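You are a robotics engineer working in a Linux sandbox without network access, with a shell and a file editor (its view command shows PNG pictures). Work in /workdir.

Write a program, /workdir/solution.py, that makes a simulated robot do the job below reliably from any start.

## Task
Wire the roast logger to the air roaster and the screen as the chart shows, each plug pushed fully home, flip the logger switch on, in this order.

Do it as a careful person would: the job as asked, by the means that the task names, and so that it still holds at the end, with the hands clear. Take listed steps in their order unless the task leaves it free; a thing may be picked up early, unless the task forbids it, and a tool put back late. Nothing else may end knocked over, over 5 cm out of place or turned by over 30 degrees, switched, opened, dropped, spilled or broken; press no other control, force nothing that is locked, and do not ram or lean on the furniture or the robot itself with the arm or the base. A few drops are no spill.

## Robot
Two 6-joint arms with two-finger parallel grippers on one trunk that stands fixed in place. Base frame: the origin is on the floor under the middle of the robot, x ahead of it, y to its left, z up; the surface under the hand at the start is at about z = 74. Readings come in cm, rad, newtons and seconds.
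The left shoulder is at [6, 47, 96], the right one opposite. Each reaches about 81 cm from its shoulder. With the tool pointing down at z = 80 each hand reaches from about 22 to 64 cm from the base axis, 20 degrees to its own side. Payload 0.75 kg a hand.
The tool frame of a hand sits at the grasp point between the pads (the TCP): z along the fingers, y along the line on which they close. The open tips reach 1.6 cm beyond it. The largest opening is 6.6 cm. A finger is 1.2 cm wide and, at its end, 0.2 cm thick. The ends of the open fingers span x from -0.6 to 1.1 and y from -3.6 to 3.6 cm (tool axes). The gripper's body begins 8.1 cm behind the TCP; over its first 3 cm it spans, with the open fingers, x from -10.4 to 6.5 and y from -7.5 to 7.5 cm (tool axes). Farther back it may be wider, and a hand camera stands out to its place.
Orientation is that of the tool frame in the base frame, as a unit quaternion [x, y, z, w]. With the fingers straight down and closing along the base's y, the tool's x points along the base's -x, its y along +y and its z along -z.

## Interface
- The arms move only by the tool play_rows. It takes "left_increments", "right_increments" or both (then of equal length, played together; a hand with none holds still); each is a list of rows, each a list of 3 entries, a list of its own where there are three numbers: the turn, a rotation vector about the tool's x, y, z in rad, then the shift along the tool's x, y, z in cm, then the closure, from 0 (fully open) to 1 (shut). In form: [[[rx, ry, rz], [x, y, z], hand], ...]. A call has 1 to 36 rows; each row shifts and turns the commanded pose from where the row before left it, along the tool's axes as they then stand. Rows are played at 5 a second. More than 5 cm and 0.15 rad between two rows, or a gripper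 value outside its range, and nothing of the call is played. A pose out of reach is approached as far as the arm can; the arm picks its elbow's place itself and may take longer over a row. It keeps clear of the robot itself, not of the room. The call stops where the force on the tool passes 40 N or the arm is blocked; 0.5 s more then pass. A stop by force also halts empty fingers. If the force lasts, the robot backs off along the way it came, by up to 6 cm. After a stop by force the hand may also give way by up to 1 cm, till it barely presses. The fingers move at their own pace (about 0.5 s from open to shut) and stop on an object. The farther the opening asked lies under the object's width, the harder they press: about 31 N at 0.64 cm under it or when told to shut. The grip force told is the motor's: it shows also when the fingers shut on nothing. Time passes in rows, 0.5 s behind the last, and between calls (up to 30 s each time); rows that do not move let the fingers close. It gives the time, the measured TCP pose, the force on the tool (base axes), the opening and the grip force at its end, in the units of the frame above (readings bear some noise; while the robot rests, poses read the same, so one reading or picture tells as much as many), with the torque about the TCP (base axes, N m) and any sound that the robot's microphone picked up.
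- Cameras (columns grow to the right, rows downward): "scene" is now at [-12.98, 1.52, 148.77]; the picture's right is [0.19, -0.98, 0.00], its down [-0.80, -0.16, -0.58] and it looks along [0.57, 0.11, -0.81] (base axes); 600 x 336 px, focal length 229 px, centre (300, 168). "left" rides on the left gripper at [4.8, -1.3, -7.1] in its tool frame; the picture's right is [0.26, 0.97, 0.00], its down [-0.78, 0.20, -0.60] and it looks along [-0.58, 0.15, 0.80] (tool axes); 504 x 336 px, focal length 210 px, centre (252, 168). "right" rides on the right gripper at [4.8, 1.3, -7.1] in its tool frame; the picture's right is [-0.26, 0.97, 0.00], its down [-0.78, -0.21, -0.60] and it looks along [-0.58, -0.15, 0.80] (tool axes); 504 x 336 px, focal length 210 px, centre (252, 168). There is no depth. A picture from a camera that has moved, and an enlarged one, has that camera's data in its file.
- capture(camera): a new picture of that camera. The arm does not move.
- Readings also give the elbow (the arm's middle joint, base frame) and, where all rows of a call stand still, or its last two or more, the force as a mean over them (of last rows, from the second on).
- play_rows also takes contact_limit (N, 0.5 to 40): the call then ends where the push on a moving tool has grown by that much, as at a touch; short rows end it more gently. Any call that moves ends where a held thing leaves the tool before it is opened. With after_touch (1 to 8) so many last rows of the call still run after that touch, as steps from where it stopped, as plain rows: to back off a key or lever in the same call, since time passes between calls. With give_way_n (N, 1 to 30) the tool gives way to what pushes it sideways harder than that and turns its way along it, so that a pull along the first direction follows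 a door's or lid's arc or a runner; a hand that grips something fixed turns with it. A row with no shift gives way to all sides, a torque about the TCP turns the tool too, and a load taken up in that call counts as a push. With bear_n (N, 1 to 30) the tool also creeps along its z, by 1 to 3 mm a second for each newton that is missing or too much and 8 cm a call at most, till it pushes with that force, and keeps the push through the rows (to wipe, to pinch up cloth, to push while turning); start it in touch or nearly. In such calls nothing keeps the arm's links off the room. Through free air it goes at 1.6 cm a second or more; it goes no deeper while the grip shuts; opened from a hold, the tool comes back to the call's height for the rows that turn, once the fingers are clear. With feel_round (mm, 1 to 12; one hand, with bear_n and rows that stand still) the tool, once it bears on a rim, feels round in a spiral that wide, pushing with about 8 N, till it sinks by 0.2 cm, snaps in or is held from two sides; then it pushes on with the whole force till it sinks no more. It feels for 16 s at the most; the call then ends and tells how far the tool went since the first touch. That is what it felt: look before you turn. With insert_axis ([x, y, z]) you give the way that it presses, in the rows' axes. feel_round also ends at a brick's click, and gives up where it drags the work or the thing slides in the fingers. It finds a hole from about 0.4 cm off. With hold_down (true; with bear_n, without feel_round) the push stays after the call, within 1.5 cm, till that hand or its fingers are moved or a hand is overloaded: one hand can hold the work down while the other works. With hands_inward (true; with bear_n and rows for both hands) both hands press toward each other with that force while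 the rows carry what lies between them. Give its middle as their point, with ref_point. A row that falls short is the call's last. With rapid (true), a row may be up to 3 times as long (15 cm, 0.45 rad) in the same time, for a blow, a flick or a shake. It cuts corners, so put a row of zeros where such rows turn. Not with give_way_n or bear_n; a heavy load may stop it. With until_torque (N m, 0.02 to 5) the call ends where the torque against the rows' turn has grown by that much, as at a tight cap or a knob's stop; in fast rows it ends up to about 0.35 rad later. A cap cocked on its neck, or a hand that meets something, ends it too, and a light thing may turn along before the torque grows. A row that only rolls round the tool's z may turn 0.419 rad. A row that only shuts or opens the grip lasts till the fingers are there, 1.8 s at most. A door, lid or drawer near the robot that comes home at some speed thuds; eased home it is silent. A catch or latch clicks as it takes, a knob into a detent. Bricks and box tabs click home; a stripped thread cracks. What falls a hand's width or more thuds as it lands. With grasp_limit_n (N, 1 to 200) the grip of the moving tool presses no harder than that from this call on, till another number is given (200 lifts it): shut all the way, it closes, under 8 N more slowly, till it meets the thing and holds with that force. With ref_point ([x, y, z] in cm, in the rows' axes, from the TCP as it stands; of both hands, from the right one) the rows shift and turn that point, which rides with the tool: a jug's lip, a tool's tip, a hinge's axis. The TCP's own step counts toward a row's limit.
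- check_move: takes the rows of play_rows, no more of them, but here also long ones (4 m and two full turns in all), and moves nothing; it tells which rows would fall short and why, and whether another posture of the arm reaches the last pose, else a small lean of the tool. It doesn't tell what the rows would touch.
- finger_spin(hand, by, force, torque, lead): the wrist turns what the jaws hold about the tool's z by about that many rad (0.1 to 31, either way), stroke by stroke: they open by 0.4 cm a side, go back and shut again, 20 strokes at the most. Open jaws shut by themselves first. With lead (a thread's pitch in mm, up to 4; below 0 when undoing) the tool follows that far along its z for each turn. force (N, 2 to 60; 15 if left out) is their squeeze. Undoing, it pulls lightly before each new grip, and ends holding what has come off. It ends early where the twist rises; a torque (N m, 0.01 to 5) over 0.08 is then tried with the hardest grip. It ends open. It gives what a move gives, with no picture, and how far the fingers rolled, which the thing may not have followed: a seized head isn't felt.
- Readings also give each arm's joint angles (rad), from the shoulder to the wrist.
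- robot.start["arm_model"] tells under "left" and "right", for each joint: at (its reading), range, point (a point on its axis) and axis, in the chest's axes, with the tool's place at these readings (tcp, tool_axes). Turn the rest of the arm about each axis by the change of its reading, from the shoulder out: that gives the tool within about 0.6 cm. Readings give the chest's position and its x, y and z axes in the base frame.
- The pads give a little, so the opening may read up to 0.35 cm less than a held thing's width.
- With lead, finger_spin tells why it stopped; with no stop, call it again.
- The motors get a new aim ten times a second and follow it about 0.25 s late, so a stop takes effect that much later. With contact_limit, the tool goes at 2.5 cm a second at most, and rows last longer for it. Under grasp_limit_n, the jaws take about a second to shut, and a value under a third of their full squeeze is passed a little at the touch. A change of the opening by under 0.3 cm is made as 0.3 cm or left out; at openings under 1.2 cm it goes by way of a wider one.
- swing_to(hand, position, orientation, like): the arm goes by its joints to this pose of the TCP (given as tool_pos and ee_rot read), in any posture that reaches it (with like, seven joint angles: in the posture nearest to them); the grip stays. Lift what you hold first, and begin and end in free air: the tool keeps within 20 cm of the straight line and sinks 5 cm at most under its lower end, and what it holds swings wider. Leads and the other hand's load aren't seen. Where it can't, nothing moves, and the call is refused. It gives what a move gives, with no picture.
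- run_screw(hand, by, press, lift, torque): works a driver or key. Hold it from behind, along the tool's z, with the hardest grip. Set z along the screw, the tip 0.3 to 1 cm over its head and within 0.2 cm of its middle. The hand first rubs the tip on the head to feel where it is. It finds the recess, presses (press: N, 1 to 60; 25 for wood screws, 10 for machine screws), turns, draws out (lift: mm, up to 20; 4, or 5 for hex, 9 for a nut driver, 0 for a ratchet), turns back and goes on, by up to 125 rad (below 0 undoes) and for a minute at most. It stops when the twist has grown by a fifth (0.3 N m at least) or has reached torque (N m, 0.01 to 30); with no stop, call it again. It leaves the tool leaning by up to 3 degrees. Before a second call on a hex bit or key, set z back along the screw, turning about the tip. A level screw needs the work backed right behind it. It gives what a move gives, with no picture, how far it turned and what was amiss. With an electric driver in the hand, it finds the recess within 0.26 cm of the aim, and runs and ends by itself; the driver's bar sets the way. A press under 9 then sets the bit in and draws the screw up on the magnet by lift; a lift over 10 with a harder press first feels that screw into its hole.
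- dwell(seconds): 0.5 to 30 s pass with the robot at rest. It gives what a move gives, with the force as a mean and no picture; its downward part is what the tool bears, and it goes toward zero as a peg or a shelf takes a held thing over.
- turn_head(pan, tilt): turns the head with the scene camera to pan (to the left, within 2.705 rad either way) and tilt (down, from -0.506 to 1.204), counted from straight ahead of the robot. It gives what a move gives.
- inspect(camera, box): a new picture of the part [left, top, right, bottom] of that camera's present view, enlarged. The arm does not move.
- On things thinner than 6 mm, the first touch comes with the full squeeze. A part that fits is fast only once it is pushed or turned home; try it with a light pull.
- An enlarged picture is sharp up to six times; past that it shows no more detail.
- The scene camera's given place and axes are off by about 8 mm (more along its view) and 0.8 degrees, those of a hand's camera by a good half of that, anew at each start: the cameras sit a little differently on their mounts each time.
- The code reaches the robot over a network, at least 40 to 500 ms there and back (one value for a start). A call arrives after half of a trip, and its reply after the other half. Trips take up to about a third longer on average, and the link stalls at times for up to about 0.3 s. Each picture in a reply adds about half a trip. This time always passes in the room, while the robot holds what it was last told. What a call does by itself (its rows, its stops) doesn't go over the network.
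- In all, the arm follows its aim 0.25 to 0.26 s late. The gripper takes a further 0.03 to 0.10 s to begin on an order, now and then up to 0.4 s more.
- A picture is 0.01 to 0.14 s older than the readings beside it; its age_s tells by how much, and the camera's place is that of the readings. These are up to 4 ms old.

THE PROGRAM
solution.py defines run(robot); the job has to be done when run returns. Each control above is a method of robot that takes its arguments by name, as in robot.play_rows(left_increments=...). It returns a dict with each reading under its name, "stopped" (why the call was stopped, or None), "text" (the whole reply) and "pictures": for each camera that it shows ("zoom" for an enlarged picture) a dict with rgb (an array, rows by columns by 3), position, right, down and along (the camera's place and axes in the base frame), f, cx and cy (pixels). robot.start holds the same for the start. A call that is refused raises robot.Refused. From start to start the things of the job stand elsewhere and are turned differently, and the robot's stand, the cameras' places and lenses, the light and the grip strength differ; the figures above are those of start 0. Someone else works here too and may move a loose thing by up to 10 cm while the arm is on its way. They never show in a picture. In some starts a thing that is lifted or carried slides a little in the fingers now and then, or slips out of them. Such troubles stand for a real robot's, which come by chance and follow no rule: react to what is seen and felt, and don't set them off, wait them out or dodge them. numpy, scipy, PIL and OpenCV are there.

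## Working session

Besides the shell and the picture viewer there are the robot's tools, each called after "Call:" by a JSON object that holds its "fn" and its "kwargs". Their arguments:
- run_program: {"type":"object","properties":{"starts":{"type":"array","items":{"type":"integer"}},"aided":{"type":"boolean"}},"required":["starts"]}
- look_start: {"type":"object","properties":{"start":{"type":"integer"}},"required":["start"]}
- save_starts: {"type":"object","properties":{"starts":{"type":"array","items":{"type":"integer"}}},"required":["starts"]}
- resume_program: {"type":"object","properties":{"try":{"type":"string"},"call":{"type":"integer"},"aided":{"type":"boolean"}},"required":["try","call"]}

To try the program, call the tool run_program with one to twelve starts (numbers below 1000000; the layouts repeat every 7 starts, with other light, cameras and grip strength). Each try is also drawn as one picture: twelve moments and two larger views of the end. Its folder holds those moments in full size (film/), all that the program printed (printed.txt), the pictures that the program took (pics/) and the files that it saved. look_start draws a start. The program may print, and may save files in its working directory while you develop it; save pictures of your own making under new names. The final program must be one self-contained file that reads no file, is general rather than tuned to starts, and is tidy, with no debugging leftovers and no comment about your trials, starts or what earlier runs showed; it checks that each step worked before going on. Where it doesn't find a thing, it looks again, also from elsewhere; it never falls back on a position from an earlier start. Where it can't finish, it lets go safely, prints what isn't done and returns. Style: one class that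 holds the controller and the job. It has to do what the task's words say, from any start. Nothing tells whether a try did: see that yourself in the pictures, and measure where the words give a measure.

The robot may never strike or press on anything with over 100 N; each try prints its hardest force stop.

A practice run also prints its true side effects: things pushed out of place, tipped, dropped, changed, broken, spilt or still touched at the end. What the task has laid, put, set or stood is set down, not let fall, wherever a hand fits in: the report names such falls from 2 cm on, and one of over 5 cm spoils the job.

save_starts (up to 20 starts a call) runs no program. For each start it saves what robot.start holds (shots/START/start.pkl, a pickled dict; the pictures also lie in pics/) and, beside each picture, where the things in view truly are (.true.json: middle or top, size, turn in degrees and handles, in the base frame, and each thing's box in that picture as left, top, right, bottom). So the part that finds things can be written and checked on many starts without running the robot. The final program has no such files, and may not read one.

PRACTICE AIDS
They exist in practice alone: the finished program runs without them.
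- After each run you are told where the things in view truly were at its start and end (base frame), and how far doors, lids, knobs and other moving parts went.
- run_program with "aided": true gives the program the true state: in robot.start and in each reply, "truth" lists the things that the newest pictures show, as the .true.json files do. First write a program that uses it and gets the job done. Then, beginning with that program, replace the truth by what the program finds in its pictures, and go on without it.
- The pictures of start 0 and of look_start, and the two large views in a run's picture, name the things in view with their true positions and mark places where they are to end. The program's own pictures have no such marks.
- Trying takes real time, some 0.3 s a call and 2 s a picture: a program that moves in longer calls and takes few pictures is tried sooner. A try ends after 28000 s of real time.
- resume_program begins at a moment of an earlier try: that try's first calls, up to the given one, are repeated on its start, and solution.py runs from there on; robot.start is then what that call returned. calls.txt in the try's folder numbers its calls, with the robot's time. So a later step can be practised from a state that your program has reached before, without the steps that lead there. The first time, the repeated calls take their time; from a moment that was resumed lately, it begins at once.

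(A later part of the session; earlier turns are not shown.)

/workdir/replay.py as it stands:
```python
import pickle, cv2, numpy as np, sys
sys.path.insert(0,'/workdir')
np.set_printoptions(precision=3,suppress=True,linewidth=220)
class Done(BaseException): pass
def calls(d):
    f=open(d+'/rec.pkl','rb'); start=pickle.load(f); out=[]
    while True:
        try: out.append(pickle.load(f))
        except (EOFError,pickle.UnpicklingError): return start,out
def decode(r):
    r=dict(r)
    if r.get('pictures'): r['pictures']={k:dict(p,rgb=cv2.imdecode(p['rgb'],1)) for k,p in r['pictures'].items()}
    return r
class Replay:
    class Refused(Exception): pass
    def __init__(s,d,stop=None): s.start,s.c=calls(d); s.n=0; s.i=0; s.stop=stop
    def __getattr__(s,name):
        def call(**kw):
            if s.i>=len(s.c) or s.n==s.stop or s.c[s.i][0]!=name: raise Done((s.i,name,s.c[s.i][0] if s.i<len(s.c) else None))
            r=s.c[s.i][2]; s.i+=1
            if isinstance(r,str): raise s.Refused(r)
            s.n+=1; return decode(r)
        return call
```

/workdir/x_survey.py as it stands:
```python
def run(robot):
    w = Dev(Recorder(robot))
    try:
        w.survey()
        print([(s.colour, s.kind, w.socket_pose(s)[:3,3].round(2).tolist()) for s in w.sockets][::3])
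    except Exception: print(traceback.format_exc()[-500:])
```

```bash
cd /workdir && ls && cat build.sh && wc -l src/* dev.py replay.py x_survey.py && cat src/a_head.py
```

```text
__pycache__
base.py
build.sh
dev.py
facestudy.py
facestudy2.py
finger.py
job.py
kin.py
mont.py
pics
replay.py
runs
shots
solution.py
src
start0
study.pkl
study3.py
study4.py
v
vis.py
x_survey.py
#!/bin/bash
# usage: build.sh experiment.py
cd /workdir; cat src/[a-y]_*.py > job.py; cat job.py dev.py $1 > solution.py; python3 -m py_compile solution.py
  231 src/a_head.py
  207 src/b_arm.py
  400 src/c_survey.py
   30 dev.py
   23 replay.py
    6 x_survey.py
  897 total
"""Wire the roast logger to the roaster and the screen as the chart shows, then switch it on.

Lengths are in cm and angles in rad. A pose is a 4x4 matrix. The frames of a device's front and of
a plug both have x along the way the plug goes in, y to the left and z up.
"""
from itertools import product
from types import SimpleNamespace as Record

import cv2
import numpy as np
from scipy import ndimage
from scipy.optimize import linear_sum_assignment
from scipy.spatial.transform import Rotation

HANDS = ("left", "right")
SIDE = {"left": 1.0, "right": -1.0}
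JOINTS = [0, 1, 3, 4, 5, 6]
TABLE_Z = 74.0
FULL_OPENING = 6.6
LEAN = np.radians(24)

# The equipment: sockets stand in a row, each under its label.
SOCKET_HEIGHT = 4.0
SOCKET_PITCH = 5.0
LABEL_RISE = 2.2
HOLES = {"pair": [(0.56, 0.27), (-0.56, 0.31)], "jack": [(0.0, 0.25)], "net": [(0.0, None)]}
LEADS = {"green": "pair", "yellow": "pair", "red": "pair", "black": "jack", "blue": "net"}
HUES = {"red": 3, "yellow": 27, "green": 60, "blue": 108}
FRONT_SCALE = 40  # pixels per cm in straightened pictures of a front


class Trouble(Exception):
    """A step did not work."""


# ---------------------------------------------------------------------------------- geometry

def pose(position=(0, 0, 0), turn=(0, 0, 0)):
    """Pose from a position and a rotation vector."""
    matrix = np.eye(4)
    matrix[:3, :3] = cv2.Rodrigues(np.array(turn, float))[0]
    matrix[:3, 3] = position
    return matrix


def level(position, yaw=0.0):
    return pose(position, (0, 0, yaw))


def inverse(matrix):
    return np.linalg.inv(matrix)


def place(matrix, points):
    return np.asarray(points, float) @ matrix[:3, :3].T + matrix[:3, 3]


def turn_of(matrix):
    return Rotation.from_matrix(matrix[:3, :3]).as_rotvec()


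def yaw_of(matrix):
    return np.arctan2(matrix[1, 0], matrix[0, 0])


def wrap(angle):
    return (angle + np.pi) % (2 * np.pi) - np.pi


def shifted(matrix, shift):
    return pose(shift) @ matrix


def pointing(position, yaw=0.0, lean=0.0):
    """Tool pose with the fingers down, leaning forward by lean in the direction yaw."""
    return level(position, yaw) @ pose(turn=(0, np.pi - lean, 0))


def fuse(mean, cov, residual, active=None, rounds=4):
    """Robust iterated Kalman update; residual(x) is in units of its own standard deviation."""
    x = mean.copy()
    for k in range(rounds):
        r = residual(x)
        slope = np.zeros((len(r), len(x)))
        for i in range(len(x)) if active is None else active:
            probe = x.copy()
            probe[i] += 1e-5
            slope[:, i] = (residual(probe) - r) / 1e-5
        spread = 1 + (r / 2) ** 2 if k else np.ones(len(r))
        gain = np.linalg.solve(slope @ cov @ slope.T + np.diag(spread), slope @ cov).T
        x = mean + gain @ (slope @ (x - mean) - r)
    after = cov - gain @ slope @ cov
    return x, (after + after.T) / 2


# ---------------------------------------------------------------------------------- pictures

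def project(view, points, camera=None):
    """Pixel coordinates of points; pixel centres lie at whole numbers."""
    camera = view.camera if camera is None else camera
    local = (np.asarray(points, float) - camera[:3, 3]) @ camera[:3, :3]
    return local[..., :2] / np.maximum(local[..., 2:], 0.3) * view.f + view.centre


def on_plane(view, pixel, plane):
    """Where a pixel's ray meets the z = 0 plane of a pose."""
    camera = inverse(plane) @ view.camera
    ray = camera[:3, :3] @ np.append((np.asarray(pixel) - view.centre) / view.f, 1)
    return place(plane, camera[:3, 3] - ray * camera[2, 3] / ray[2])


def straighten(view, image, corner, across, down, size, scale, border=cv2.BORDER_REPLICATE):
    """Resample a picture on a plane: size in cm from the corner, scale in pixels per cm."""
    across, down = np.asarray(across) / scale, np.asarray(down) / scale
    first = np.asarray(corner) + (across + down) / 2 - view.camera[:3, 3]
    lens = np.array([[view.f, 0, view.centre[0]], [0, view.f, view.centre[1]], [0, 0, 1]])
    warp = lens @ view.camera[:3, :3].T @ np.column_stack([across, down, first])
    shape = int(round(size[0] * scale)), int(round(size[1] * scale))
    return cv2.warpPerspective(image, warp, shape, borderMode=border,
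                               flags=cv2.INTER_LINEAR | cv2.WARP_INVERSE_MAP)


def front_picture(view, image, front, left, top, size, scale=FRONT_SCALE):
    """A device's front as seen square on, from the corner (left, top) of its own frame."""
    return straighten(view, image, place(front, (0, left, top)), -front[:3, 1], -front[:3, 2], size, scale)


def blur(image, sigma):
    return cv2.GaussianBlur(image.astype(np.float32), (0, 0), sigma)


def disc(diameter):
    size = int(diameter) // 2 * 2 + 1
    return cv2.getStructuringElement(cv2.MORPH_ELLIPSE, (size, size))


def opened(mask, diameter):
    return cv2.morphologyEx(mask.astype(np.uint8), cv2.MORPH_OPEN, disc(diameter))


def blobs(mask, least=1):
    """Connected parts of a mask, the largest first."""
    count, labels, stats, centres = cv2.connectedComponentsWithStats(mask.astype(np.uint8))
    found = [Record(mask=labels == i, box=stats[i, :4], area=stats[i, 4], centre=centres[i])
             for i in range(1, count) if stats[i, 4] >= least]
    return sorted(found, key=lambda blob: -blob.area)


def peak(scores):
    """Column, row and height of the highest score, to a fraction of a pixel."""
    row, column = np.unravel_index(scores.argmax(), scores.shape)
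    if not (0 < column < scores.shape[1] - 1 and 0 < row < scores.shape[0] - 1):
        return column, row, -1.0
    (a, b, c), (d, _, e) = scores[row, column - 1:column + 2], scores[row - 1:row + 2, column]
    return column + (a - c) / (2 * (a - 2 * b + c) - 1e-9), row + (d - e) / (2 * (d - 2 * b + e) - 1e-9), b


def similarity(image, template):
    return cv2.matchTemplate(image.astype(np.float32), template.astype(np.float32), cv2.TM_CCOEFF_NORMED)


def whiteness(rgb):
    return rgb.min(axis=2).astype(np.float32)


def hsv(rgb):
    hue, saturation, value = np.moveaxis(cv2.cvtColor(rgb, cv2.COLOR_RGB2HSV).astype(np.float32), 2, 0)
    return hue, saturation / 255, value


def has_colour(rgb, colour):
    """Mask of the pixels that show a lead's colour (any but black)."""
    hue, saturation, value = hsv(rgb)
    off = np.abs((hue - HUES[colour] + 90) % 180 - 90)
    width, least = {"red": (6, 0.5), "yellow": (5, 0.5), "green": (20, 0.3), "blue": (14, 0.35)}[colour]
    return (off <= width) & (saturation > least) & (value > 70)


def socket_template(holes, dark, size, scale):
    """Drawing of some holes, given as (offset to the left, radius); on a dark front they have a rim."""
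    width, height = int(size[0] * scale), int(size[1] * scale)
    across, down = np.meshgrid((np.arange(4 * width) - 2 * width + 0.5) / (4 * scale),
                               (np.arange(4 * height) - 2 * height + 0.5) / (4 * scale))
    outside = np.min([np.hypot(across + left, down) - radius if radius else
                      np.maximum(np.abs(across) - 0.66, np.abs(down) - 0.5) for left, radius in holes], axis=0)
    drawing = np.select([outside < 0, outside < 0.06], [0.0, 1.0], 0.15 if dark else 1.0)
    return cv2.resize(drawing.astype(np.float32), (width, height), interpolation=cv2.INTER_AREA)


def word_shape(ink):
    """A word cut out and scaled to a common size, with its ratio of width to height."""
    mask = ink > 0.5 * np.percentile(ink, 99.5)
    rows, columns = np.nonzero(mask.any(axis=1))[0], np.nonzero(mask.any(axis=0))[0]
    cut = ink[rows[0]:rows[-1] + 1, columns[0]:columns[-1] + 1]
    picture = blur(cv2.resize(cut, (96, 24), interpolation=cv2.INTER_AREA), 1.0)
    return Record(picture=picture, ratio=cut.shape[1] / cut.shape[0])


def word_likeness(a, b):
    return float(similarity(a.picture, b.picture)[0, 0]) - 0.5 * abs(np.log(a.ratio / b.ratio))


def find_edges(image, points, normals, reach, least):
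    """For each point, the step up in the image along its normal: the pixel, and whether there is one."""
    steps = np.arange(-reach - 2, reach + 2.01, 0.25)
    path = points[:, None] + steps[None, :, None] * normals[:, None]
    profile = ndimage.map_coordinates(image, [path[..., 1], path[..., 0]], order=1, mode="nearest")
    rise = 4 * ndimage.gaussian_filter1d(profile, 4, axis=1, order=1, mode="nearest")
    best = (rise * np.exp(-0.5 * (steps / reach) ** 2)).argmax(axis=1)
    inside = ((points > 2) & (points < np.array(image.shape[::-1]) - 3)).all(axis=1)
    return points + steps[best, None] * normals, inside & (rise[np.arange(len(best)), best] > least)


def finger_outline(side, opening):
    """Corners of a finger's outline in the tool frame: front edge, tip, rear edge."""
    corners = np.array([[-1.171, 0.222, -1.4], [-0.235, 0, 1.6], [0.748, 0, 1.6],
                        [0.748, 0.154, 1.6], [1.174, 0.954, -0.4]])
    return (corners + (0, opening / 2, 0)) * (1, side, 1)


def finger_hull(side, opening):
    """Points in the tool frame that span a finger."""
    corners = [(x, y, 1.6) for x in (-0.235, 0.748) for y in (0, 0.154)]
    corners += [(x, y, -5.4) for x in (-2.42, 2.24) for y in (0.5, 3.0)]
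    return (np.array(corners) + (0, opening / 2, 0)) * (1, side, 1)


def paint_hull(mask, pixels, value=1):
    corners = cv2.convexHull(np.clip(pixels, -3000, 3000).astype(np.float32))
    cv2.fillConvexPoly(mask, np.round(corners * 16).astype(np.int32), value, shift=4)
```

```bash
cd /workdir && cat src/b_arm.py
```

```text
class Wiring:
    """The controller and the job."""

    def __init__(self, robot):
        self.robot = robot
        self.now = robot.start
        self.model = {hand: self.arm_model(hand) for hand in HANDS}
        self.lens = {name: (picture["f"], picture["rgb"].shape[1::-1])
                     for name, picture in robot.start["pictures"].items()}
        self.mount = {hand: inverse(self.read_pose(hand)) @ self.camera_of(robot.start["pictures"][hand])
                      for hand in HANDS}
        self.aim = {hand: self.read_pose(hand) for hand in HANDS}
        self.closure = {hand: 0.0 for hand in HANDS}
        self.parked = set()
        self.scene_camera = None
        self.scene_error = np.eye(4)
        self.fronts = []
        self.sockets = []

        # What is learnt from the pictures: for each arm the errors of its joints and of its camera's
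        # mount, then the table's height, then for each front its x, y, yaw and its labels' offset.
        arm = [0.02, 0.02, 0.02, 0.05, 0.045, 0.05, 0.35, 0.35, 0.65, 0.007, 0.007, 0.007]
        self.belief = np.r_[np.zeros(24), TABLE_Z]
        self.doubt = np.diag(np.r_[arm, arm, 0.3] ** 2)

    # ------------------------------------------------------------------------------ kinematics

    def arm_model(self, hand):
        given = self.now["arm_model"][hand]
        chest = np.array(self.now["chest position"])
        axes = np.array(given["axis"])[JOINTS]
        tool = pose(given["tcp"] + chest, Rotation.from_matrix(np.transpose(given["tool_axes"])).as_rotvec())
        return Record(at=np.array(given["at"])[JOINTS], limits=np.array(given["range"])[JOINTS], tool=tool,
                      axes=axes / np.linalg.norm(axes, axis=1)[:, None],
                      points=np.array(given["point"])[JOINTS] + chest)

    def forward(self, hand, joints):
        """The tool's pose at these joint angles, and its Jacobian."""
        model = self.model[hand]
        chain, axes, points = np.eye(4), [], []
        for axis, point, angle in zip(model.axes, model.points, joints - model.at):
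            axes.append(chain[:3, :3] @ axis)
            points.append(place(chain, point))
            link = pose(turn=axis * angle)
            link[:3, 3] = point - link[:3, :3] @ point
            chain = chain @ link
        tool = chain @ model.tool
        return tool, np.vstack([np.cross(axes, tool[:3, 3] - points).T, np.transpose(axes)])

    def solve(self, hand, goal):
        """Joint angles that put the tool at a pose with the elbow up, or None."""
        reach = goal[:2, 3] - self.model[hand].points[0, :2]
        bearing = -SIDE[hand] * np.arctan2(reach[1], reach[0])
        spin = wrap(bearing + SIDE[hand] * np.arctan2(-goal[0, 1], goal[1, 1]))
        joints = np.array([bearing, 0.5, 1.6, 0.0, 0.9, spin])
        weight = np.array([1, 1, 1, 20, 20, 20])
        for _ in range(40):
            tool, jacobian = self.forward(hand, joints)
            miss = weight * np.r_[goal[:3, 3] - tool[:3, 3], turn_of(goal @ inverse(tool))]
            if np.linalg.norm(miss) < 0.003:
                return joints
            slope = weight[:, None] * jacobian
            step = np.linalg.solve(slope.T @ slope + 0.05 * np.eye(6), slope.T @ miss)
            joints = joints + step / max(1, np.abs(step).max() / 0.35)
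        return None

    def ease(self, hand, goal):
        """How far the arm stays from its limits and from a straight elbow or wrist; below 0 is too near."""
        joints = self.solve(hand, goal)
        if joints is None:
            return -1.0
        joints = joints - self.errors(hand)[:6]
        limits = self.model[hand].limits
        room = np.minimum(joints - limits[:, 0], limits[:, 1] - joints).min()
        return min(room - 0.03, joints[2] - 0.42, joints[4] - 0.2)

    def errors(self, hand, belief=None):
        first = 12 * HANDS.index(hand)
        return (self.belief if belief is None else belief)[first:first + 12]

    def bend(self, hand, joints, offsets):
        """What takes the tool's pose as read to its true pose."""
        return self.forward(hand, joints + offsets)[0] @ inverse(self.forward(hand, joints)[0])

    def joints(self, hand):
        return np.array(self.now[hand + "_joint angles"])[JOINTS]

    def read_pose(self, hand):
        return pose(self.now[hand + "_tool_pos"], Rotation.from_quat(self.now[hand + "_ee_rot"]).as_rotvec())

    def tool(self, hand):
        return self.bend(hand, self.joints(hand), self.errors(hand)[:6]) @ self.read_pose(hand)

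    def as_read(self, hand, goal):
        """What the readings show when the tool is truly at this pose."""
        joints = self.solve(hand, goal)
        if joints is None:
            raise Trouble(f"the {hand} hand cannot reach {goal[:3, 3].round(1)}")
        return self.bend(hand, joints, -self.errors(hand)[:6]) @ goal

    @property
    def table(self):
        return self.belief[24]

    # ------------------------------------------------------------------------------ motion

    def rows_to(self, hand, start, goal, stride):
        turn = turn_of(inverse(start) @ goal)
        shift = goal[:3, 3] - start[:3, 3]
        count = int(max(1, np.ceil(np.linalg.norm(shift) / stride), np.ceil(np.linalg.norm(turn) / 0.12)))
        rows = []
        for k in range(count):
            axes = (start @ pose(turn=turn * k / count))[:3, :3]
            rows.append([(turn / count).tolist(), (axes.T @ shift / count).tolist(), self.closure[hand]])
        return rows

    def command(self, hand, aims, stride=3.5, **options):
        """Play straight lines through poses given as the readings count them; tell if all were played."""
        rows, start = [], self.aim[hand]
        for aim in aims:
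            rows += self.rows_to(hand, start, aim, stride)
            start = aim
        self.parked.discard(hand)
        for first in range(0, len(rows), 36):
            self.now = self.robot.play_rows(**{hand + "_increments": rows[first:first + 36]}, **options)
            if self.now["stopped"]:
                self.aim[hand] = self.read_pose(hand)
                return False
        self.aim[hand] = start
        return True

    def travel(self, hand, *goals, stride=3.5):
        """Move through free air by way of true poses."""
        if not self.command(hand, [self.as_read(hand, goal) for goal in goals], stride):
            raise Trouble(f"the {hand} hand was stopped: {self.now['stopped']}")

    def nudge(self, hand, change, stride=1.0, **options):
        """Move the tool from where it is by a change of pose given in the base frame."""
        here = self.tool(hand)
        start, goal = self.as_read(hand, here), self.as_read(hand, change @ here)
        aim = pose(turn=turn_of(goal @ inverse(start))) @ self.aim[hand]
        aim[:3, 3] = self.aim[hand][:3, 3] + goal[:3, 3] - start[:3, 3]
        return self.command(hand, [aim], stride, **options)

    def set_opening(self, hand, opening):
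        self.closure[hand] = float(np.clip(1 - opening / FULL_OPENING, 0, 1))
        still = [[0, 0, 0], [0, 0, 0], self.closure[hand]]
        self.now = self.robot.play_rows(**{hand + "_increments": [still] * 3})
        return self.now[hand + "_width"]

    def park(self, hand):
        """Take a hand up and out to its own side, clear of the work and of the head's view."""
        if hand in self.parked:
            return
        here = self.tool(hand)[:3, 3]
        way = []
        if here[2] < self.table + 18:
            way.append(pointing((min(here[0], 38), here[1], self.table + 20), 0, 0.15))
        self.travel(hand, *way, pointing((28, 44 * SIDE[hand], self.table + 30)), stride=4.5)
        self.parked.add(hand)

    # ------------------------------------------------------------------------------ cameras

    @staticmethod
    def camera_of(picture):
        axes = np.column_stack([picture["right"], picture["down"], picture["along"]])
        return pose(picture["position"], Rotation.from_matrix(axes).as_rotvec())

    def true_camera(self, view, belief=None, play=0.0):
        """A hand camera's true pose, under a belief and with some play in the joints."""
        errors = self.errors(view.name, belief)
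        bend = self.bend(view.name, view.joints, errors[:6] + play)
        return bend @ view.given @ pose(errors[6:9], errors[9:])

    def camera_in_tool(self, hand, belief=None):
        errors = self.errors(hand, belief)
        return self.mount[hand] @ pose(errors[6:9], errors[9:])

    def look(self, name, target=None, zoom=1.0):
        """Take a picture, enlarged about a point of the room if one is given."""
        if target is None:
            self.now = self.robot.capture(camera=name)
            picture = self.now["pictures"][name]
        else:
            f, size = self.lens[name]
            camera = self.scene_camera if name == "scene" else self.tool(name) @ self.camera_in_tool(name)
            half = np.round(np.array(size) / (2 * zoom))
            middle = project(Record(camera=camera, f=f, centre=np.array(size) / 2), target)
            middle = np.clip(np.round(middle), half, size - half)
            self.now = self.robot.inspect(camera=name, box=[int(v) for v in np.r_[middle - half, middle + half]])
            picture = self.now["pictures"]["zoom"]
        view = Record(name=name, rgb=np.ascontiguousarray(picture["rgb"], np.uint8), f=picture["f"],
                      centre=np.array([picture["cx"], picture["cy"]]) - 0.5, given=self.camera_of(picture))
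        if name == "scene":
            view.camera = self.scene_camera = self.scene_error @ view.given
        else:
            view.joints, view.opening = self.joints(name), self.now[name + "_width"]
            view.camera = self.true_camera(view)
        return view

    def finger_mask(self, view):
        mask = np.zeros(view.rgb.shape[:2], np.uint8)
        for side in (-1, 1):
            paint_hull(mask, project(view, finger_hull(side, view.opening), self.camera_in_tool(view.name)))
        return mask
```

```bash
cd /workdir && cat src/c_survey.py && cat dev.py replay.py x_survey.py
```

```text
    # ------------------------------------------------------------------------------ the devices

    def find_device_edges(self, view):
        """The lines along which large things meet the table on the robot's side."""
        near, left, scale = 24.0, 52.0, 4
        plan = straighten(view, view.rgb, (near, left, self.table), (0, -1, 0), (1, 0, 0), (2 * left, 46), scale)
        _, saturation, value = hsv(plan)
        wood = np.median(saturation[:20 * scale]), np.median(value[:20 * scale])
        edges = []
        for dark, mask in ((False, (saturation < 0.6 * wood[0]) & (value > 0.7 * wood[1])),
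                           (True, value < 0.5 * wood[1])):
            for blob in blobs(opened(mask, 3 * scale), 50 * scale ** 2):
                columns = np.nonzero(blob.mask.any(axis=0))[0]
                rows = blob.mask[:, columns].argmax(axis=0)
                on_line = max((np.abs(rows - slope * columns - offset) < 0.5 * scale
                               for slope in np.arange(-0.4, 0.41, 0.04)
                               for offset in np.percentile(rows - slope * columns, [10])), key=np.sum)
                if on_line.sum() < 7 * scale or not 0 < np.median(rows[on_line]) < 40 * scale:
                    continue
                slope, offset = np.polyfit(columns[on_line], rows[on_line], 1)
                first, last = columns[on_line][[0, -1]]
                middle = (first + last) / 2
                position = near + (slope * middle + offset) / scale, left - middle / scale, self.table + SOCKET_HEIGHT
                edges.append(Record(pose=level(position, np.arctan(slope)), width=(last - first) / scale, dark=dark))
        return edges

    def read_front(self, edge):
        """Find the sockets and labels on a front; None if it has no sockets."""
        view = self.look("scene", place(edge.pose, (0, 0, 2)), 6)
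        grey, scale = whiteness(view.rgb), 20
        half = edge.width / 2 + 3
        image = front_picture(view, grey, edge.pose, half, 2.5, (2 * half, 5), scale)
        kinds = list(HOLES)
        scores = np.array([similarity(image, blur(socket_template(HOLES[kind], edge.dark, (3.2, 1.8), scale), 1.0))
                           for kind in kinds])
        scores[:, cv2.dilate(image, disc(scale))[18:-17, 32:-31] - cv2.erode(image, disc(scale))[18:-17, 32:-31] < 30] = 0
        best, found = scores.max(axis=0), []
        while best.max() > 0.55:
            row, column = np.unravel_index(best.argmax(), best.shape)
            kind = scores[:, row, column].argmax()
            u, v, _ = peak(np.where(np.abs(np.arange(best.shape[1]) - column) < 5, scores[kind], 0))
            if not found or abs(1.6 - v / scale - found[0][2]) < 0.6:
                found.append((kinds[kind], half - 1.6 - u / scale, 1.6 - v / scale))
            best[:, max(0, column - 3 * scale):column + 3 * scale] = 0
        if not found:
            return None
        found.sort(key=lambda socket: -socket[1])
        pixels = project(view, place(edge.pose, [(0, y, z) for _, y, z in found]))
        lefts = SOCKET_PITCH * ((len(found) - 1) / 2 - np.arange(len(found)))
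        if np.abs(np.diff([y for _, y, _ in found]) + SOCKET_PITCH).max(initial=0) > 0.5:
            return None
        return Record(view=view, dark=edge.dark, kinds=[kind for kind, _, _ in found], lefts=lefts,
                      pixels=pixels, yaw=yaw_of(edge.pose))

    def fit_scene_camera(self, fronts, free_fronts):
        """Correct the head camera by the sockets it sees; free fronts are moved to suit it instead."""
        head = fronts[0].view.given

        def error(x):
            return head @ pose(x[:3], x[3:6]) @ inverse(head)

        def placed(x, k):
            return level(np.r_[x[6 + 3 * k:8 + 3 * k], self.table + SOCKET_HEIGHT], x[8 + 3 * k])

        def residual(x):
            return np.concatenate([
                (project(front.view, place(placed(x, k), np.outer(front.lefts, (0, 1, 0))),
                         error(x) @ front.view.given) - front.pixels).ravel() / 0.25
                for k, front in enumerate(fronts)])

        mean = np.r_[np.zeros(6), np.ravel([np.r_[front.pose[:2, 3], yaw_of(front.pose)] for front in fronts])]
        spread = np.r_[0.8, 0.8, 1.3, [0.014] * 3, ([10, 10, 0.02] if free_fronts else [0.1, 0.1, 0.005]) * len(fronts)]
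        x, _ = fuse(mean, np.diag(spread ** 2), residual)
        self.scene_error = error(x)
        for k, front in enumerate(fronts):
            front.view.camera = self.scene_error @ front.view.given
            if free_fronts:
                front.pose = placed(x, k)

    def learn_front(self, front):
        """Make the sockets of a front, and the marks by which a hand camera will know it."""
        front.marks, grey = [], whiteness(front.view.rgb)
        for kind, left, pixel in zip(front.kinds, front.lefts, front.pixels):
            for offset, radius in HOLES[kind]:
                size = (1.0, 1.0) if radius else (1.9, 1.6)
                template = blur(socket_template([(0, radius)], front.dark, size, FRONT_SCALE), 1.0)
                front.marks.append(Record(y=left + offset, z=0.0, template=template, label=False))
            upright = front.pose @ pose(turn=(0, np.pi / 2, 0))
            here = level(on_plane(front.view, pixel, upright), yaw_of(front.pose))
            label = front_picture(front.view, grey, here, 2.6, LABEL_RISE + 0.8, (5.2, 1.6))
            ink = np.clip((label - np.median(label)) * (1 if front.dark else -1), 0, None)
            ink[:, :8] = ink[:, -8:] = 0
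            columns = np.nonzero(ink.max(axis=0) > 0.5 * ink.max())[0]
            cuts = np.linspace(columns[0], columns[-1], 1 + max(1, round(np.ptp(columns) / 50))).astype(int)
            for first, last in zip(cuts[:-1] - 6, cuts[1:] + 7):
                front.marks.append(Record(y=left + 2.6 - (first + last) / 2 / FRONT_SCALE, z=LABEL_RISE,
                                          template=label[:, first:last].copy(), label=True))
            self.sockets.append(Record(front=front, kind=kind, left=left, word=word_shape(ink),
                                       colour=None, done=False, tries=0))

    def find_devices(self):
        for pan, tilt in ((0, 0.78), (0.1, 0.7), (-0.1, 0.88)):
            self.now = self.robot.turn_head(pan=pan, tilt=tilt)
            fronts = [self.read_front(edge) for edge in self.find_device_edges(self.look("scene"))]
            fronts = [front for front in fronts if front]
            if sorted(kind for front in fronts for kind in front.kinds) == sorted(2 * list(LEADS.values())):
                break
        else:
            raise Trouble("the ten sockets were not found")
        row = level((0, 0, self.table + SOCKET_HEIGHT))
        for front in fronts:
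            front.pose = level(np.mean([on_plane(front.view, p, row) for p in front.pixels], axis=0), front.yaw)
        self.fit_scene_camera(fronts, True)
        self.fronts = fronts
        known = len(self.belief)
        shared = np.kron(np.ones((len(fronts),) * 2), np.diag([2.0, 1.5, 0.014, 0.02]) ** 2)
        self.doubt = np.pad(self.doubt, (0, 4 * len(fronts)))
        self.doubt[known:, known:] = shared + np.diag(np.tile([0.6, 0.4, 0.012, 0.02], len(fronts)) ** 2)
        for front in fronts:
            front.first = len(self.belief)
            self.belief = np.r_[self.belief, front.pose[:2, 3], yaw_of(front.pose), 0]
            self.learn_front(front)

    def front_pose(self, front, belief=None):
        belief = self.belief if belief is None else belief
        x, y, yaw = belief[front.first:front.first + 3]
        return level((x, y, belief[24] + SOCKET_HEIGHT), yaw)

    def socket_pose(self, socket):
        return self.front_pose(socket.front) @ pose((0, socket.left, 0))

    # ------------------------------------------------------------------------------ the chart

    @staticmethod
    def find_chart_lines(rgb):
        """Both ends of each coloured line on the chart, by colour; empty if they are not all seen."""
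        _, saturation, value = hsv(rgb)
        paper = blur((saturation < 0.3) & (value > 130), 5)
        found = []
        for colour, hue in HUES.items():
            tint = (np.abs((hsv(rgb)[0] - hue + 90) % 180 - 90) < (7 if hue < 40 else 25)) & (value > 70)
            for blob in blobs(tint & (saturation > (0.4 if hue < 40 else 0.2)), 30):
                left, _, width, height = blob.box
                if width > max(20, 2.5 * height) and paper[blob.mask].mean() > 0.3:
                    rows, columns = np.nonzero(blob.mask)
                    line = np.polyfit(columns, rows, 1)
                    ends = np.array([[u, np.polyval(line, u)] for u in (left, left + width - 1)])
                    found.append((colour, ends))
        for _, ends in found:
            length = np.linalg.norm(ends[1] - ends[0])
            lines = {colour: other for colour, other in found
                     if (np.abs(other - ends) < (0.3 * length, 1.5 * length)).all()}
            if len(lines) == len(HUES):
                return lines
        return {}

    def read_chart_rows(self, view):
        """The two words that the chart joins by each lead; empty if it cannot be read."""
        lines = self.find_chart_lines(view.rgb)
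        if not lines:
            return {}
        order = sorted(lines, key=lambda colour: lines[colour][:, 1].mean())
        heights = np.array([lines[colour][:, 1].mean() for colour in order])
        steps = np.r_[0, np.cumsum(np.round(np.diff(heights) / np.diff(heights).min()))]
        corners = np.array([[(u, 150 + 70 * step) for u in (220, 470)] for step in steps], np.float32)
        warp, _ = cv2.findHomography(np.concatenate([lines[colour] for colour in order]), corners.reshape(-1, 2))
        sheet = cv2.warpPerspective(view.rgb.max(axis=2), warp, (690, 560), flags=cv2.INTER_CUBIC)
        ink = np.clip(cv2.dilate(blur(sheet, 2), disc(41)) - sheet, 0, None)
        rows = {colour: int(150 + 70 * step) for colour, step in zip(order, steps)}
        free = [150 + 70 * step for step in range(-1, 5) if step not in steps]
        rows["black"] = max(free, key=lambda row: np.percentile(ink[row - 5:row + 6, 250:440].max(axis=0), 10))
        return {colour: [word_shape(ink[row - 7:row + 25, left:left + 172]) for left in (35, 483)]
                for colour, row in rows.items()}

    def read_chart(self):
        """Give each socket the colour of the lead that the chart shows in it."""
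        depth = np.mean([front.pose[0, 3] for front in self.fronts]) + 25
        for left, zoom in ((0, 2.2), (35, 2.2), (-35, 2.2), (0, 3.5), (20, 3.5), (-20, 3.5)):
            view = self.look("scene", (depth, left, self.table + 18), zoom)
            lines = self.find_chart_lines(view.rgb)
            if not lines:
                continue
            ends = np.concatenate(list(lines.values()))
            middle = on_plane(view, (ends.min(axis=0) + ends.max(axis=0)) / 2, pose((depth, 0, 0), (0, np.pi / 2, 0)))
            rows = self.read_chart_rows(self.look("scene", middle, min(6, zoom * 145 / np.ptp(ends[:, 0]))))
            words = [(colour, word) for colour, pair in rows.items() for word in pair]
            if not words:
                continue
            likeness = np.array([[word_likeness(word, socket.word) if socket.kind == LEADS[colour] else -9
                                  for socket in self.sockets] for colour, word in words])
            picked = linear_sum_assignment(-likeness)
            self.note("chart", likeness=likeness, words=words)
            if likeness[picked].min() > 0.4:
                for i, j in zip(*picked):
                    self.sockets[j].colour = words[i][0]
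                return
        raise Trouble("the chart could not be read")

    # ------------------------------------------------------------------------------ calibration

    def calibrate_mount(self, hand):
        """Learn how the camera sits on the hand from the outline of the open fingers."""
        views = []
        for y in (30, 22):
            self.travel(hand, pointing((33, y * SIDE[hand], self.table + 16)))
            views.append(self.look(hand, place(self.tool(hand), (0, 0, 0.6)), 1.7))
        view = views[-1]
        bright = np.max([straighten(other, other.rgb.max(axis=2), *self.pixel_plane(view, other))
                         for other in views], axis=0).astype(np.float32)
        outlines = [finger_outline(side, view.opening) for side in (-1, 1)]
        active = 12 * HANDS.index(hand) + np.arange(6, 12)

        def seen(belief, outline):
            return project(view, outline, self.camera_in_tool(hand, belief))

        light = np.clip((bright - 65) / 25, -1, 1)
        reach, tips = int(view.f / 6), []
        for outline in outlines:
            corners = seen(self.belief, outline)
            drawing = np.ones(bright.shape, np.float32)
            cv2.fillPoly(drawing, [np.round(corners).astype(np.int32)], -1)
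            u, v = np.round(corners[2]).astype(int)
            template = drawing[v - 20:v + 50, u - 35:u + 35]
            area = np.pad(light, reach)[v - 20:v + 50 + 2 * reach, u - 35:u + 35 + 2 * reach]
            tips.append(corners[2] + peak(similarity(area, template))[:2] - reach)
        belief, _ = fuse(self.belief, self.doubt,
                         lambda x: (seen(x, [outline[2] for outline in outlines]) - tips).ravel(), active)

        def samples(belief):
            points, normals = [], []
            for side, outline in zip((-1, 1), outlines):
                corners = seen(belief, outline)
                for k, count in ((0, 12), (1, 5), (3, 10)):
                    along = corners[k + 1] - corners[k]
                    points += [corners[k] + t * along for t in np.linspace(0.15, 0.85, count)]
                    normals += [side * np.array([along[1], -along[0]]) / np.linalg.norm(along)] * count
            return np.array(points), np.array(normals)

        for reach in (10, 6, 3, 2):
            points, normals = samples(belief)
            edges, found = find_edges(bright, points, normals, reach, 4)

            def residual(x):
                return ((samples(x)[0] - edges) * normals).sum(axis=1)[found] / 0.8

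            belief, doubt = fuse(self.belief, self.doubt, residual, active)
        self.note("mount", hand=hand, good=(np.abs(residual(belief)) < 1).sum(), errors=self.errors(hand, belief))
        if (np.abs(residual(belief)) < 1).sum() < 0.7 * len(points):
            return False
        self.belief, self.doubt = belief, doubt
        return True

    @staticmethod
    def pixel_plane(view, other):
        """Arguments by which straighten() lays another enlargement by the same camera over a view."""
        corner = place(other.camera, np.append(-0.5 - view.centre, view.f))
        return corner, other.camera[:3, 0], other.camera[:3, 1], view.rgb.shape[1::-1], 1

    def mark_points(self, front, marks, belief):
        rise = belief[front.first + 3]
        return np.array([(0, mark.y, mark.z + rise * mark.label) for mark in marks])

    def search_front(self, view, front, wide):
        """Where the front seems to be in a hand camera's picture, found from all its marks together."""
        scale, start = (8, self.front_pose(front)) if wide else (20, self.front_pose(front))
        reach = 5.5 if wide else 1.0
        half = front.lefts[0] + 3
        sign = 1 if front.dark else -1

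        def ink(image):
            size = disc(0.8 * scale)
            raised = cv2.morphologyEx(sign * image, cv2.MORPH_TOPHAT, size)
            return blur(raised, 0.15 * scale if wide else 0.08 * scale)

        template = ink(front_picture(front.view, whiteness(front.view.rgb), front.pose, half, 3.1, (2 * half, 4.2), scale))
        grey = blur(whiteness(view.rgb), max(0.5, 0.4 * view.f / 18 / scale))
        free = 1 - cv2.dilate(view.hidden, disc(9)).astype(np.float32)
        free[[0, -1]] = free[:, [0, -1]] = 0
        pivot = on_plane(view, np.array(view.rgb.shape[1::-1]) / 2, start @ pose(turn=(0, np.pi / 2, 0)))
        ray = (pivot - view.camera[:3, 3]) / np.linalg.norm(pivot - view.camera[:3, 3])
        guesses = product(np.arange(-6, 6.1, 1.0), np.radians([-6, -3, 0, 3, 6]), np.radians([-5, 0, 5]))
        best = (-np.inf, start)
        for depth, roll, yaw in guesses if wide else [(0, 0, 0)]:
            guess = pose(pivot + depth * ray, (roll, 0, yaw)) @ pose(-pivot) @ start
            window = guess, half + reach, 3.1 + reach, (2 * (half + reach), 4.2 + 2 * reach), scale
            shown = front_picture(view, free, *window)
            seen = ink(front_picture(view, grey, *window)) * shown
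            match = cv2.matchTemplate(seen, template, cv2.TM_CCORR)
            power = (cv2.matchTemplate(seen ** 2, np.ones_like(template), cv2.TM_CCORR) + 10 * scale ** 2)
            share = cv2.matchTemplate(shown, template ** 2, cv2.TM_CCORR) + 0.15 * (template ** 2).sum()
            u, v, score = peak(match / np.sqrt(power * share))
            if score > best[0]:
                best = score, guess @ pose((0, reach - u / scale, reach - v / scale))
        return best[1]

    def match_marks(self, view, front, guess, reach):
        """The marks that are found near where a guess of the front's pose puts them, and their pixels."""
        distance = np.linalg.norm(view.camera[:3, 3] - guess[:3, 3])
        grey = blur(whiteness(view.rgb), max(0.4, 0.3 * view.f / min(distance, 16) / FRONT_SCALE))
        limit = np.array(view.rgb.shape[1::-1]) - 1
        margin = int(reach * FRONT_SCALE)
        marks, pixels = [], []
        for mark in front.marks:
            height, width = np.array(mark.template.shape) / FRONT_SCALE
            rim = [(0, mark.y + a * width * 0.4, mark.z + b * height * 0.4) for a in (-1, 0, 1) for b in (-1, 0, 1)]
            rim = np.round(project(view, place(guess, rim))).astype(int)
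            if (rim < 0).any() or (rim > limit).any() or view.hidden[rim[:, 1], rim[:, 0]].any():
                continue
            edge = margin / FRONT_SCALE
            area = front_picture(view, grey, guess, mark.y + width / 2 + edge, mark.z + height / 2 + edge,
                                 (width + 2 * edge, height + 2 * edge))
            u, v, score = peak(similarity(area, mark.template))
            if score > 0.6:
                marks.append(mark)
                pixels.append(project(view, place(guess, (0, mark.y + edge - u / FRONT_SCALE,
                                                          mark.z + edge - v / FRONT_SCALE))))
        return marks, np.array(pixels)

    def register(self, view, front, wide=False, learn=True, hidden=None, least=3):
        """Set a hand camera's true pose by the marks on a front, and learn from it; tell if it worked."""
        view.hidden = self.finger_mask(view) | (0 if hidden is None else hidden)
        known = len(self.belief)
        play = np.array([0.0008, 0.0008, 0.0008, 0.002, 0.002, 0.002]) * (1 if learn else 4)
        mean, cov = np.r_[self.belief, np.zeros(6)], np.pad(self.doubt, (0, 6))
        cov[known:, known:] = np.diag(play ** 2)
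        active = np.r_[12 * HANDS.index(view.name) + np.arange(12), 24, front.first + np.arange(4), known + np.arange(6)]
        start, guess = view.camera, self.search_front(view, front, wide)
        for reach in (0.45, 0.3, 0.15) if wide else (0.25, 0.12):
            marks, pixels = self.match_marks(view, front, guess, reach)
            if len(marks) < least:
                view.camera = start
                return False
            distance = np.linalg.norm(place(guess, self.mark_points(front, marks, mean)) - view.camera[:3, 3], axis=1)
            spread = np.array([0.03 if mark.label else 0.012 for mark in marks]) * view.f / distance

            def residual(x):
                points = place(self.front_pose(front, x), self.mark_points(front, marks, x))
                seen = project(view, points, self.true_camera(view, x, x[known:]))
                return ((seen - pixels) / spread[:, None]).ravel()

            x, after = fuse(mean, cov, residual, active)
            view.camera = self.true_camera(view, x, x[known:])
            guess = self.front_pose(front, x)
        good = (np.abs(residual(x)).reshape(-1, 2).max(axis=1) < 2.5).sum()
        surprise = (x - mean) @ np.linalg.solve(cov, x - mean)
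        self.note("register", view=view, pixels=pixels, good=good, surprise=surprise, play=x[known:] / play)
        if good < max(least, 0.7 * len(marks)) or surprise > 45:
            view.camera = start
            return False
        if learn:
            self.belief, self.doubt = x[:known], after[:known, :known]
        else:
            view.camera = self.front_pose(front) @ inverse(guess) @ view.camera
        return True

    def calibrate_arm(self, hand):
        """Learn an arm's joint errors and the places of the fronts from views of the sockets."""
        if not (self.calibrate_mount(hand) or self.calibrate_mount(hand)):
            raise Trouble(f"the {hand} camera does not show the fingers")
        near = [socket for socket in self.sockets
                if self.ease(hand, self.socket_pose(socket) @ pointing((-4, 0, 1), 0, LEAN)) > 0]
        rich = max(self.fronts, key=lambda front: sum(socket.front is front for socket in near))
        middle = np.mean([socket.left for socket in near if socket.front is rich])
        for back, left in ((13, 0), (11, 3), (15, -3), (10, 0)):
            spot = self.front_pose(rich) @ pose((0, middle + left, 0))
            self.travel(hand, spot @ pointing((-back, 0, 6), 0, LEAN))
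            if self.register(self.look(hand, place(spot, (0, 0, 1)), 1.6), rich, wide=True, least=7):
                break
        else:
            raise Trouble(f"the {hand} camera does not show the sockets")
        stances = [((-7, 0, 7), 0.0, 0.2), ((-8, 2, 2.5), -0.3, 0.5), ((-8, -2, 3.5), 0.3, 0.42)]
        for front in sorted(self.fronts, key=lambda front: front is not rich):
            lefts = [socket.left for socket in near if socket.front is front]
            seen = 0
            for k, left in enumerate(np.linspace(lefts[0], lefts[-1], 3) if lefts else []):
                spot = self.front_pose(front) @ pose((0, left, 0))
                for position, yaw, lean in stances[k:] + stances[:k]:
                    if self.ease(hand, spot @ pointing(position, yaw, lean)) > 0:
                        break
                self.travel(hand, spot @ pointing(position, yaw, lean))
                view = self.look(hand, place(spot, (0, 0, 1)), 2.2)
                seen += self.register(view, front) or self.register(view, front, wide=True)
            if lefts and not seen:
                raise Trouble(f"the {hand} camera does not show all the sockets")
        self.park(hand)

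    def survey(self):
        for hand in HANDS:
            self.park(hand)
        self.find_devices()
        self.read_chart()
        for hand in HANDS:
            self.calibrate_arm(hand)
        for front in self.fronts:
            front.pose = self.front_pose(front)
        self.fit_scene_camera(self.fronts, False)

    def note(self, *args, **kwargs):
        pass


# ---- development harness
import pickle, time, traceback
class Recorder:
    def __init__(s, robot):
        s._r = robot; s.start = robot.start; s.Refused = robot.Refused
        s.f = open('rec.pkl', 'wb'); pickle.dump(robot.start, s.f); s.n = 0
    def __getattr__(s, name):
        def call(**kw):
            try: r = getattr(s._r, name)(**kw)
            except s._r.Refused as e:
                pickle.dump((name, kw, str(e)), s.f); s.f.flush(); raise
            s.n += 1
            q = dict(r)
            if q.get('pictures'):
                q['pictures'] = {k: dict(p, rgb=cv2.imencode('.png', np.ascontiguousarray(p['rgb']))[1]) for k, p in q['pictures'].items()}
            pickle.dump((name, kw, q), s.f); s.f.flush()
            return r
        return call
class Dev(Wiring):
    logf = None; quiet = False
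    def log(s, *a):
        if s.logf is None: s.logf = open('log.txt', 'w')
        print('[%d %.0fs]' % (s.robot.n, s.now['time_s']), *a, file=s.logf, flush=True)
    def note(s, tag, **kw):
        with np.printoptions(precision=3, suppress=True, linewidth=250):
            s.log(tag, ' '.join('%s=%s' % (k, round(v, 3) if isinstance(v, float) else v) for k, v in kw.items()
                  if isinstance(v, (int, float, str, np.integer, np.floating, bool, np.bool_)) or (isinstance(v, np.ndarray) and v.ndim == 1)))
        s.hook(tag, kw)
    def hook(s, tag, kw): pass
import pickle, cv2, numpy as np, sys
sys.path.insert(0,'/workdir')
np.set_printoptions(precision=3,suppress=True,linewidth=220)
class Done(BaseException): pass
def calls(d):
    f=open(d+'/rec.pkl','rb'); start=pickle.load(f); out=[]
    while True:
        try: out.append(pickle.load(f))
        except (EOFError,pickle.UnpicklingError): return start,out
def decode(r):
    r=dict(r)
    if r.get('pictures'): r['pictures']={k:dict(p,rgb=cv2.imdecode(p['rgb'],1)) for k,p in r['pictures'].items()}
    return r
class Replay:
    class Refused(Exception): pass
    def __init__(s,d,stop=None): s.start,s.c=calls(d); s.n=0; s.i=0; s.stop=stop
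    def __getattr__(s,name):
        def call(**kw):
            if s.i>=len(s.c) or s.n==s.stop or s.c[s.i][0]!=name: raise Done((s.i,name,s.c[s.i][0] if s.i<len(s.c) else None))
            r=s.c[s.i][2]; s.i+=1
            if isinstance(r,str): raise s.Refused(r)
            s.n+=1; return decode(r)
        return call
def run(robot):
    w = Dev(Recorder(robot))
    try:
        w.survey()
        print([(s.colour, s.kind, w.socket_pose(s)[:3,3].round(2).tolist()) for s in w.sockets][::3])
    except Exception: print(traceback.format_exc()[-500:])
```

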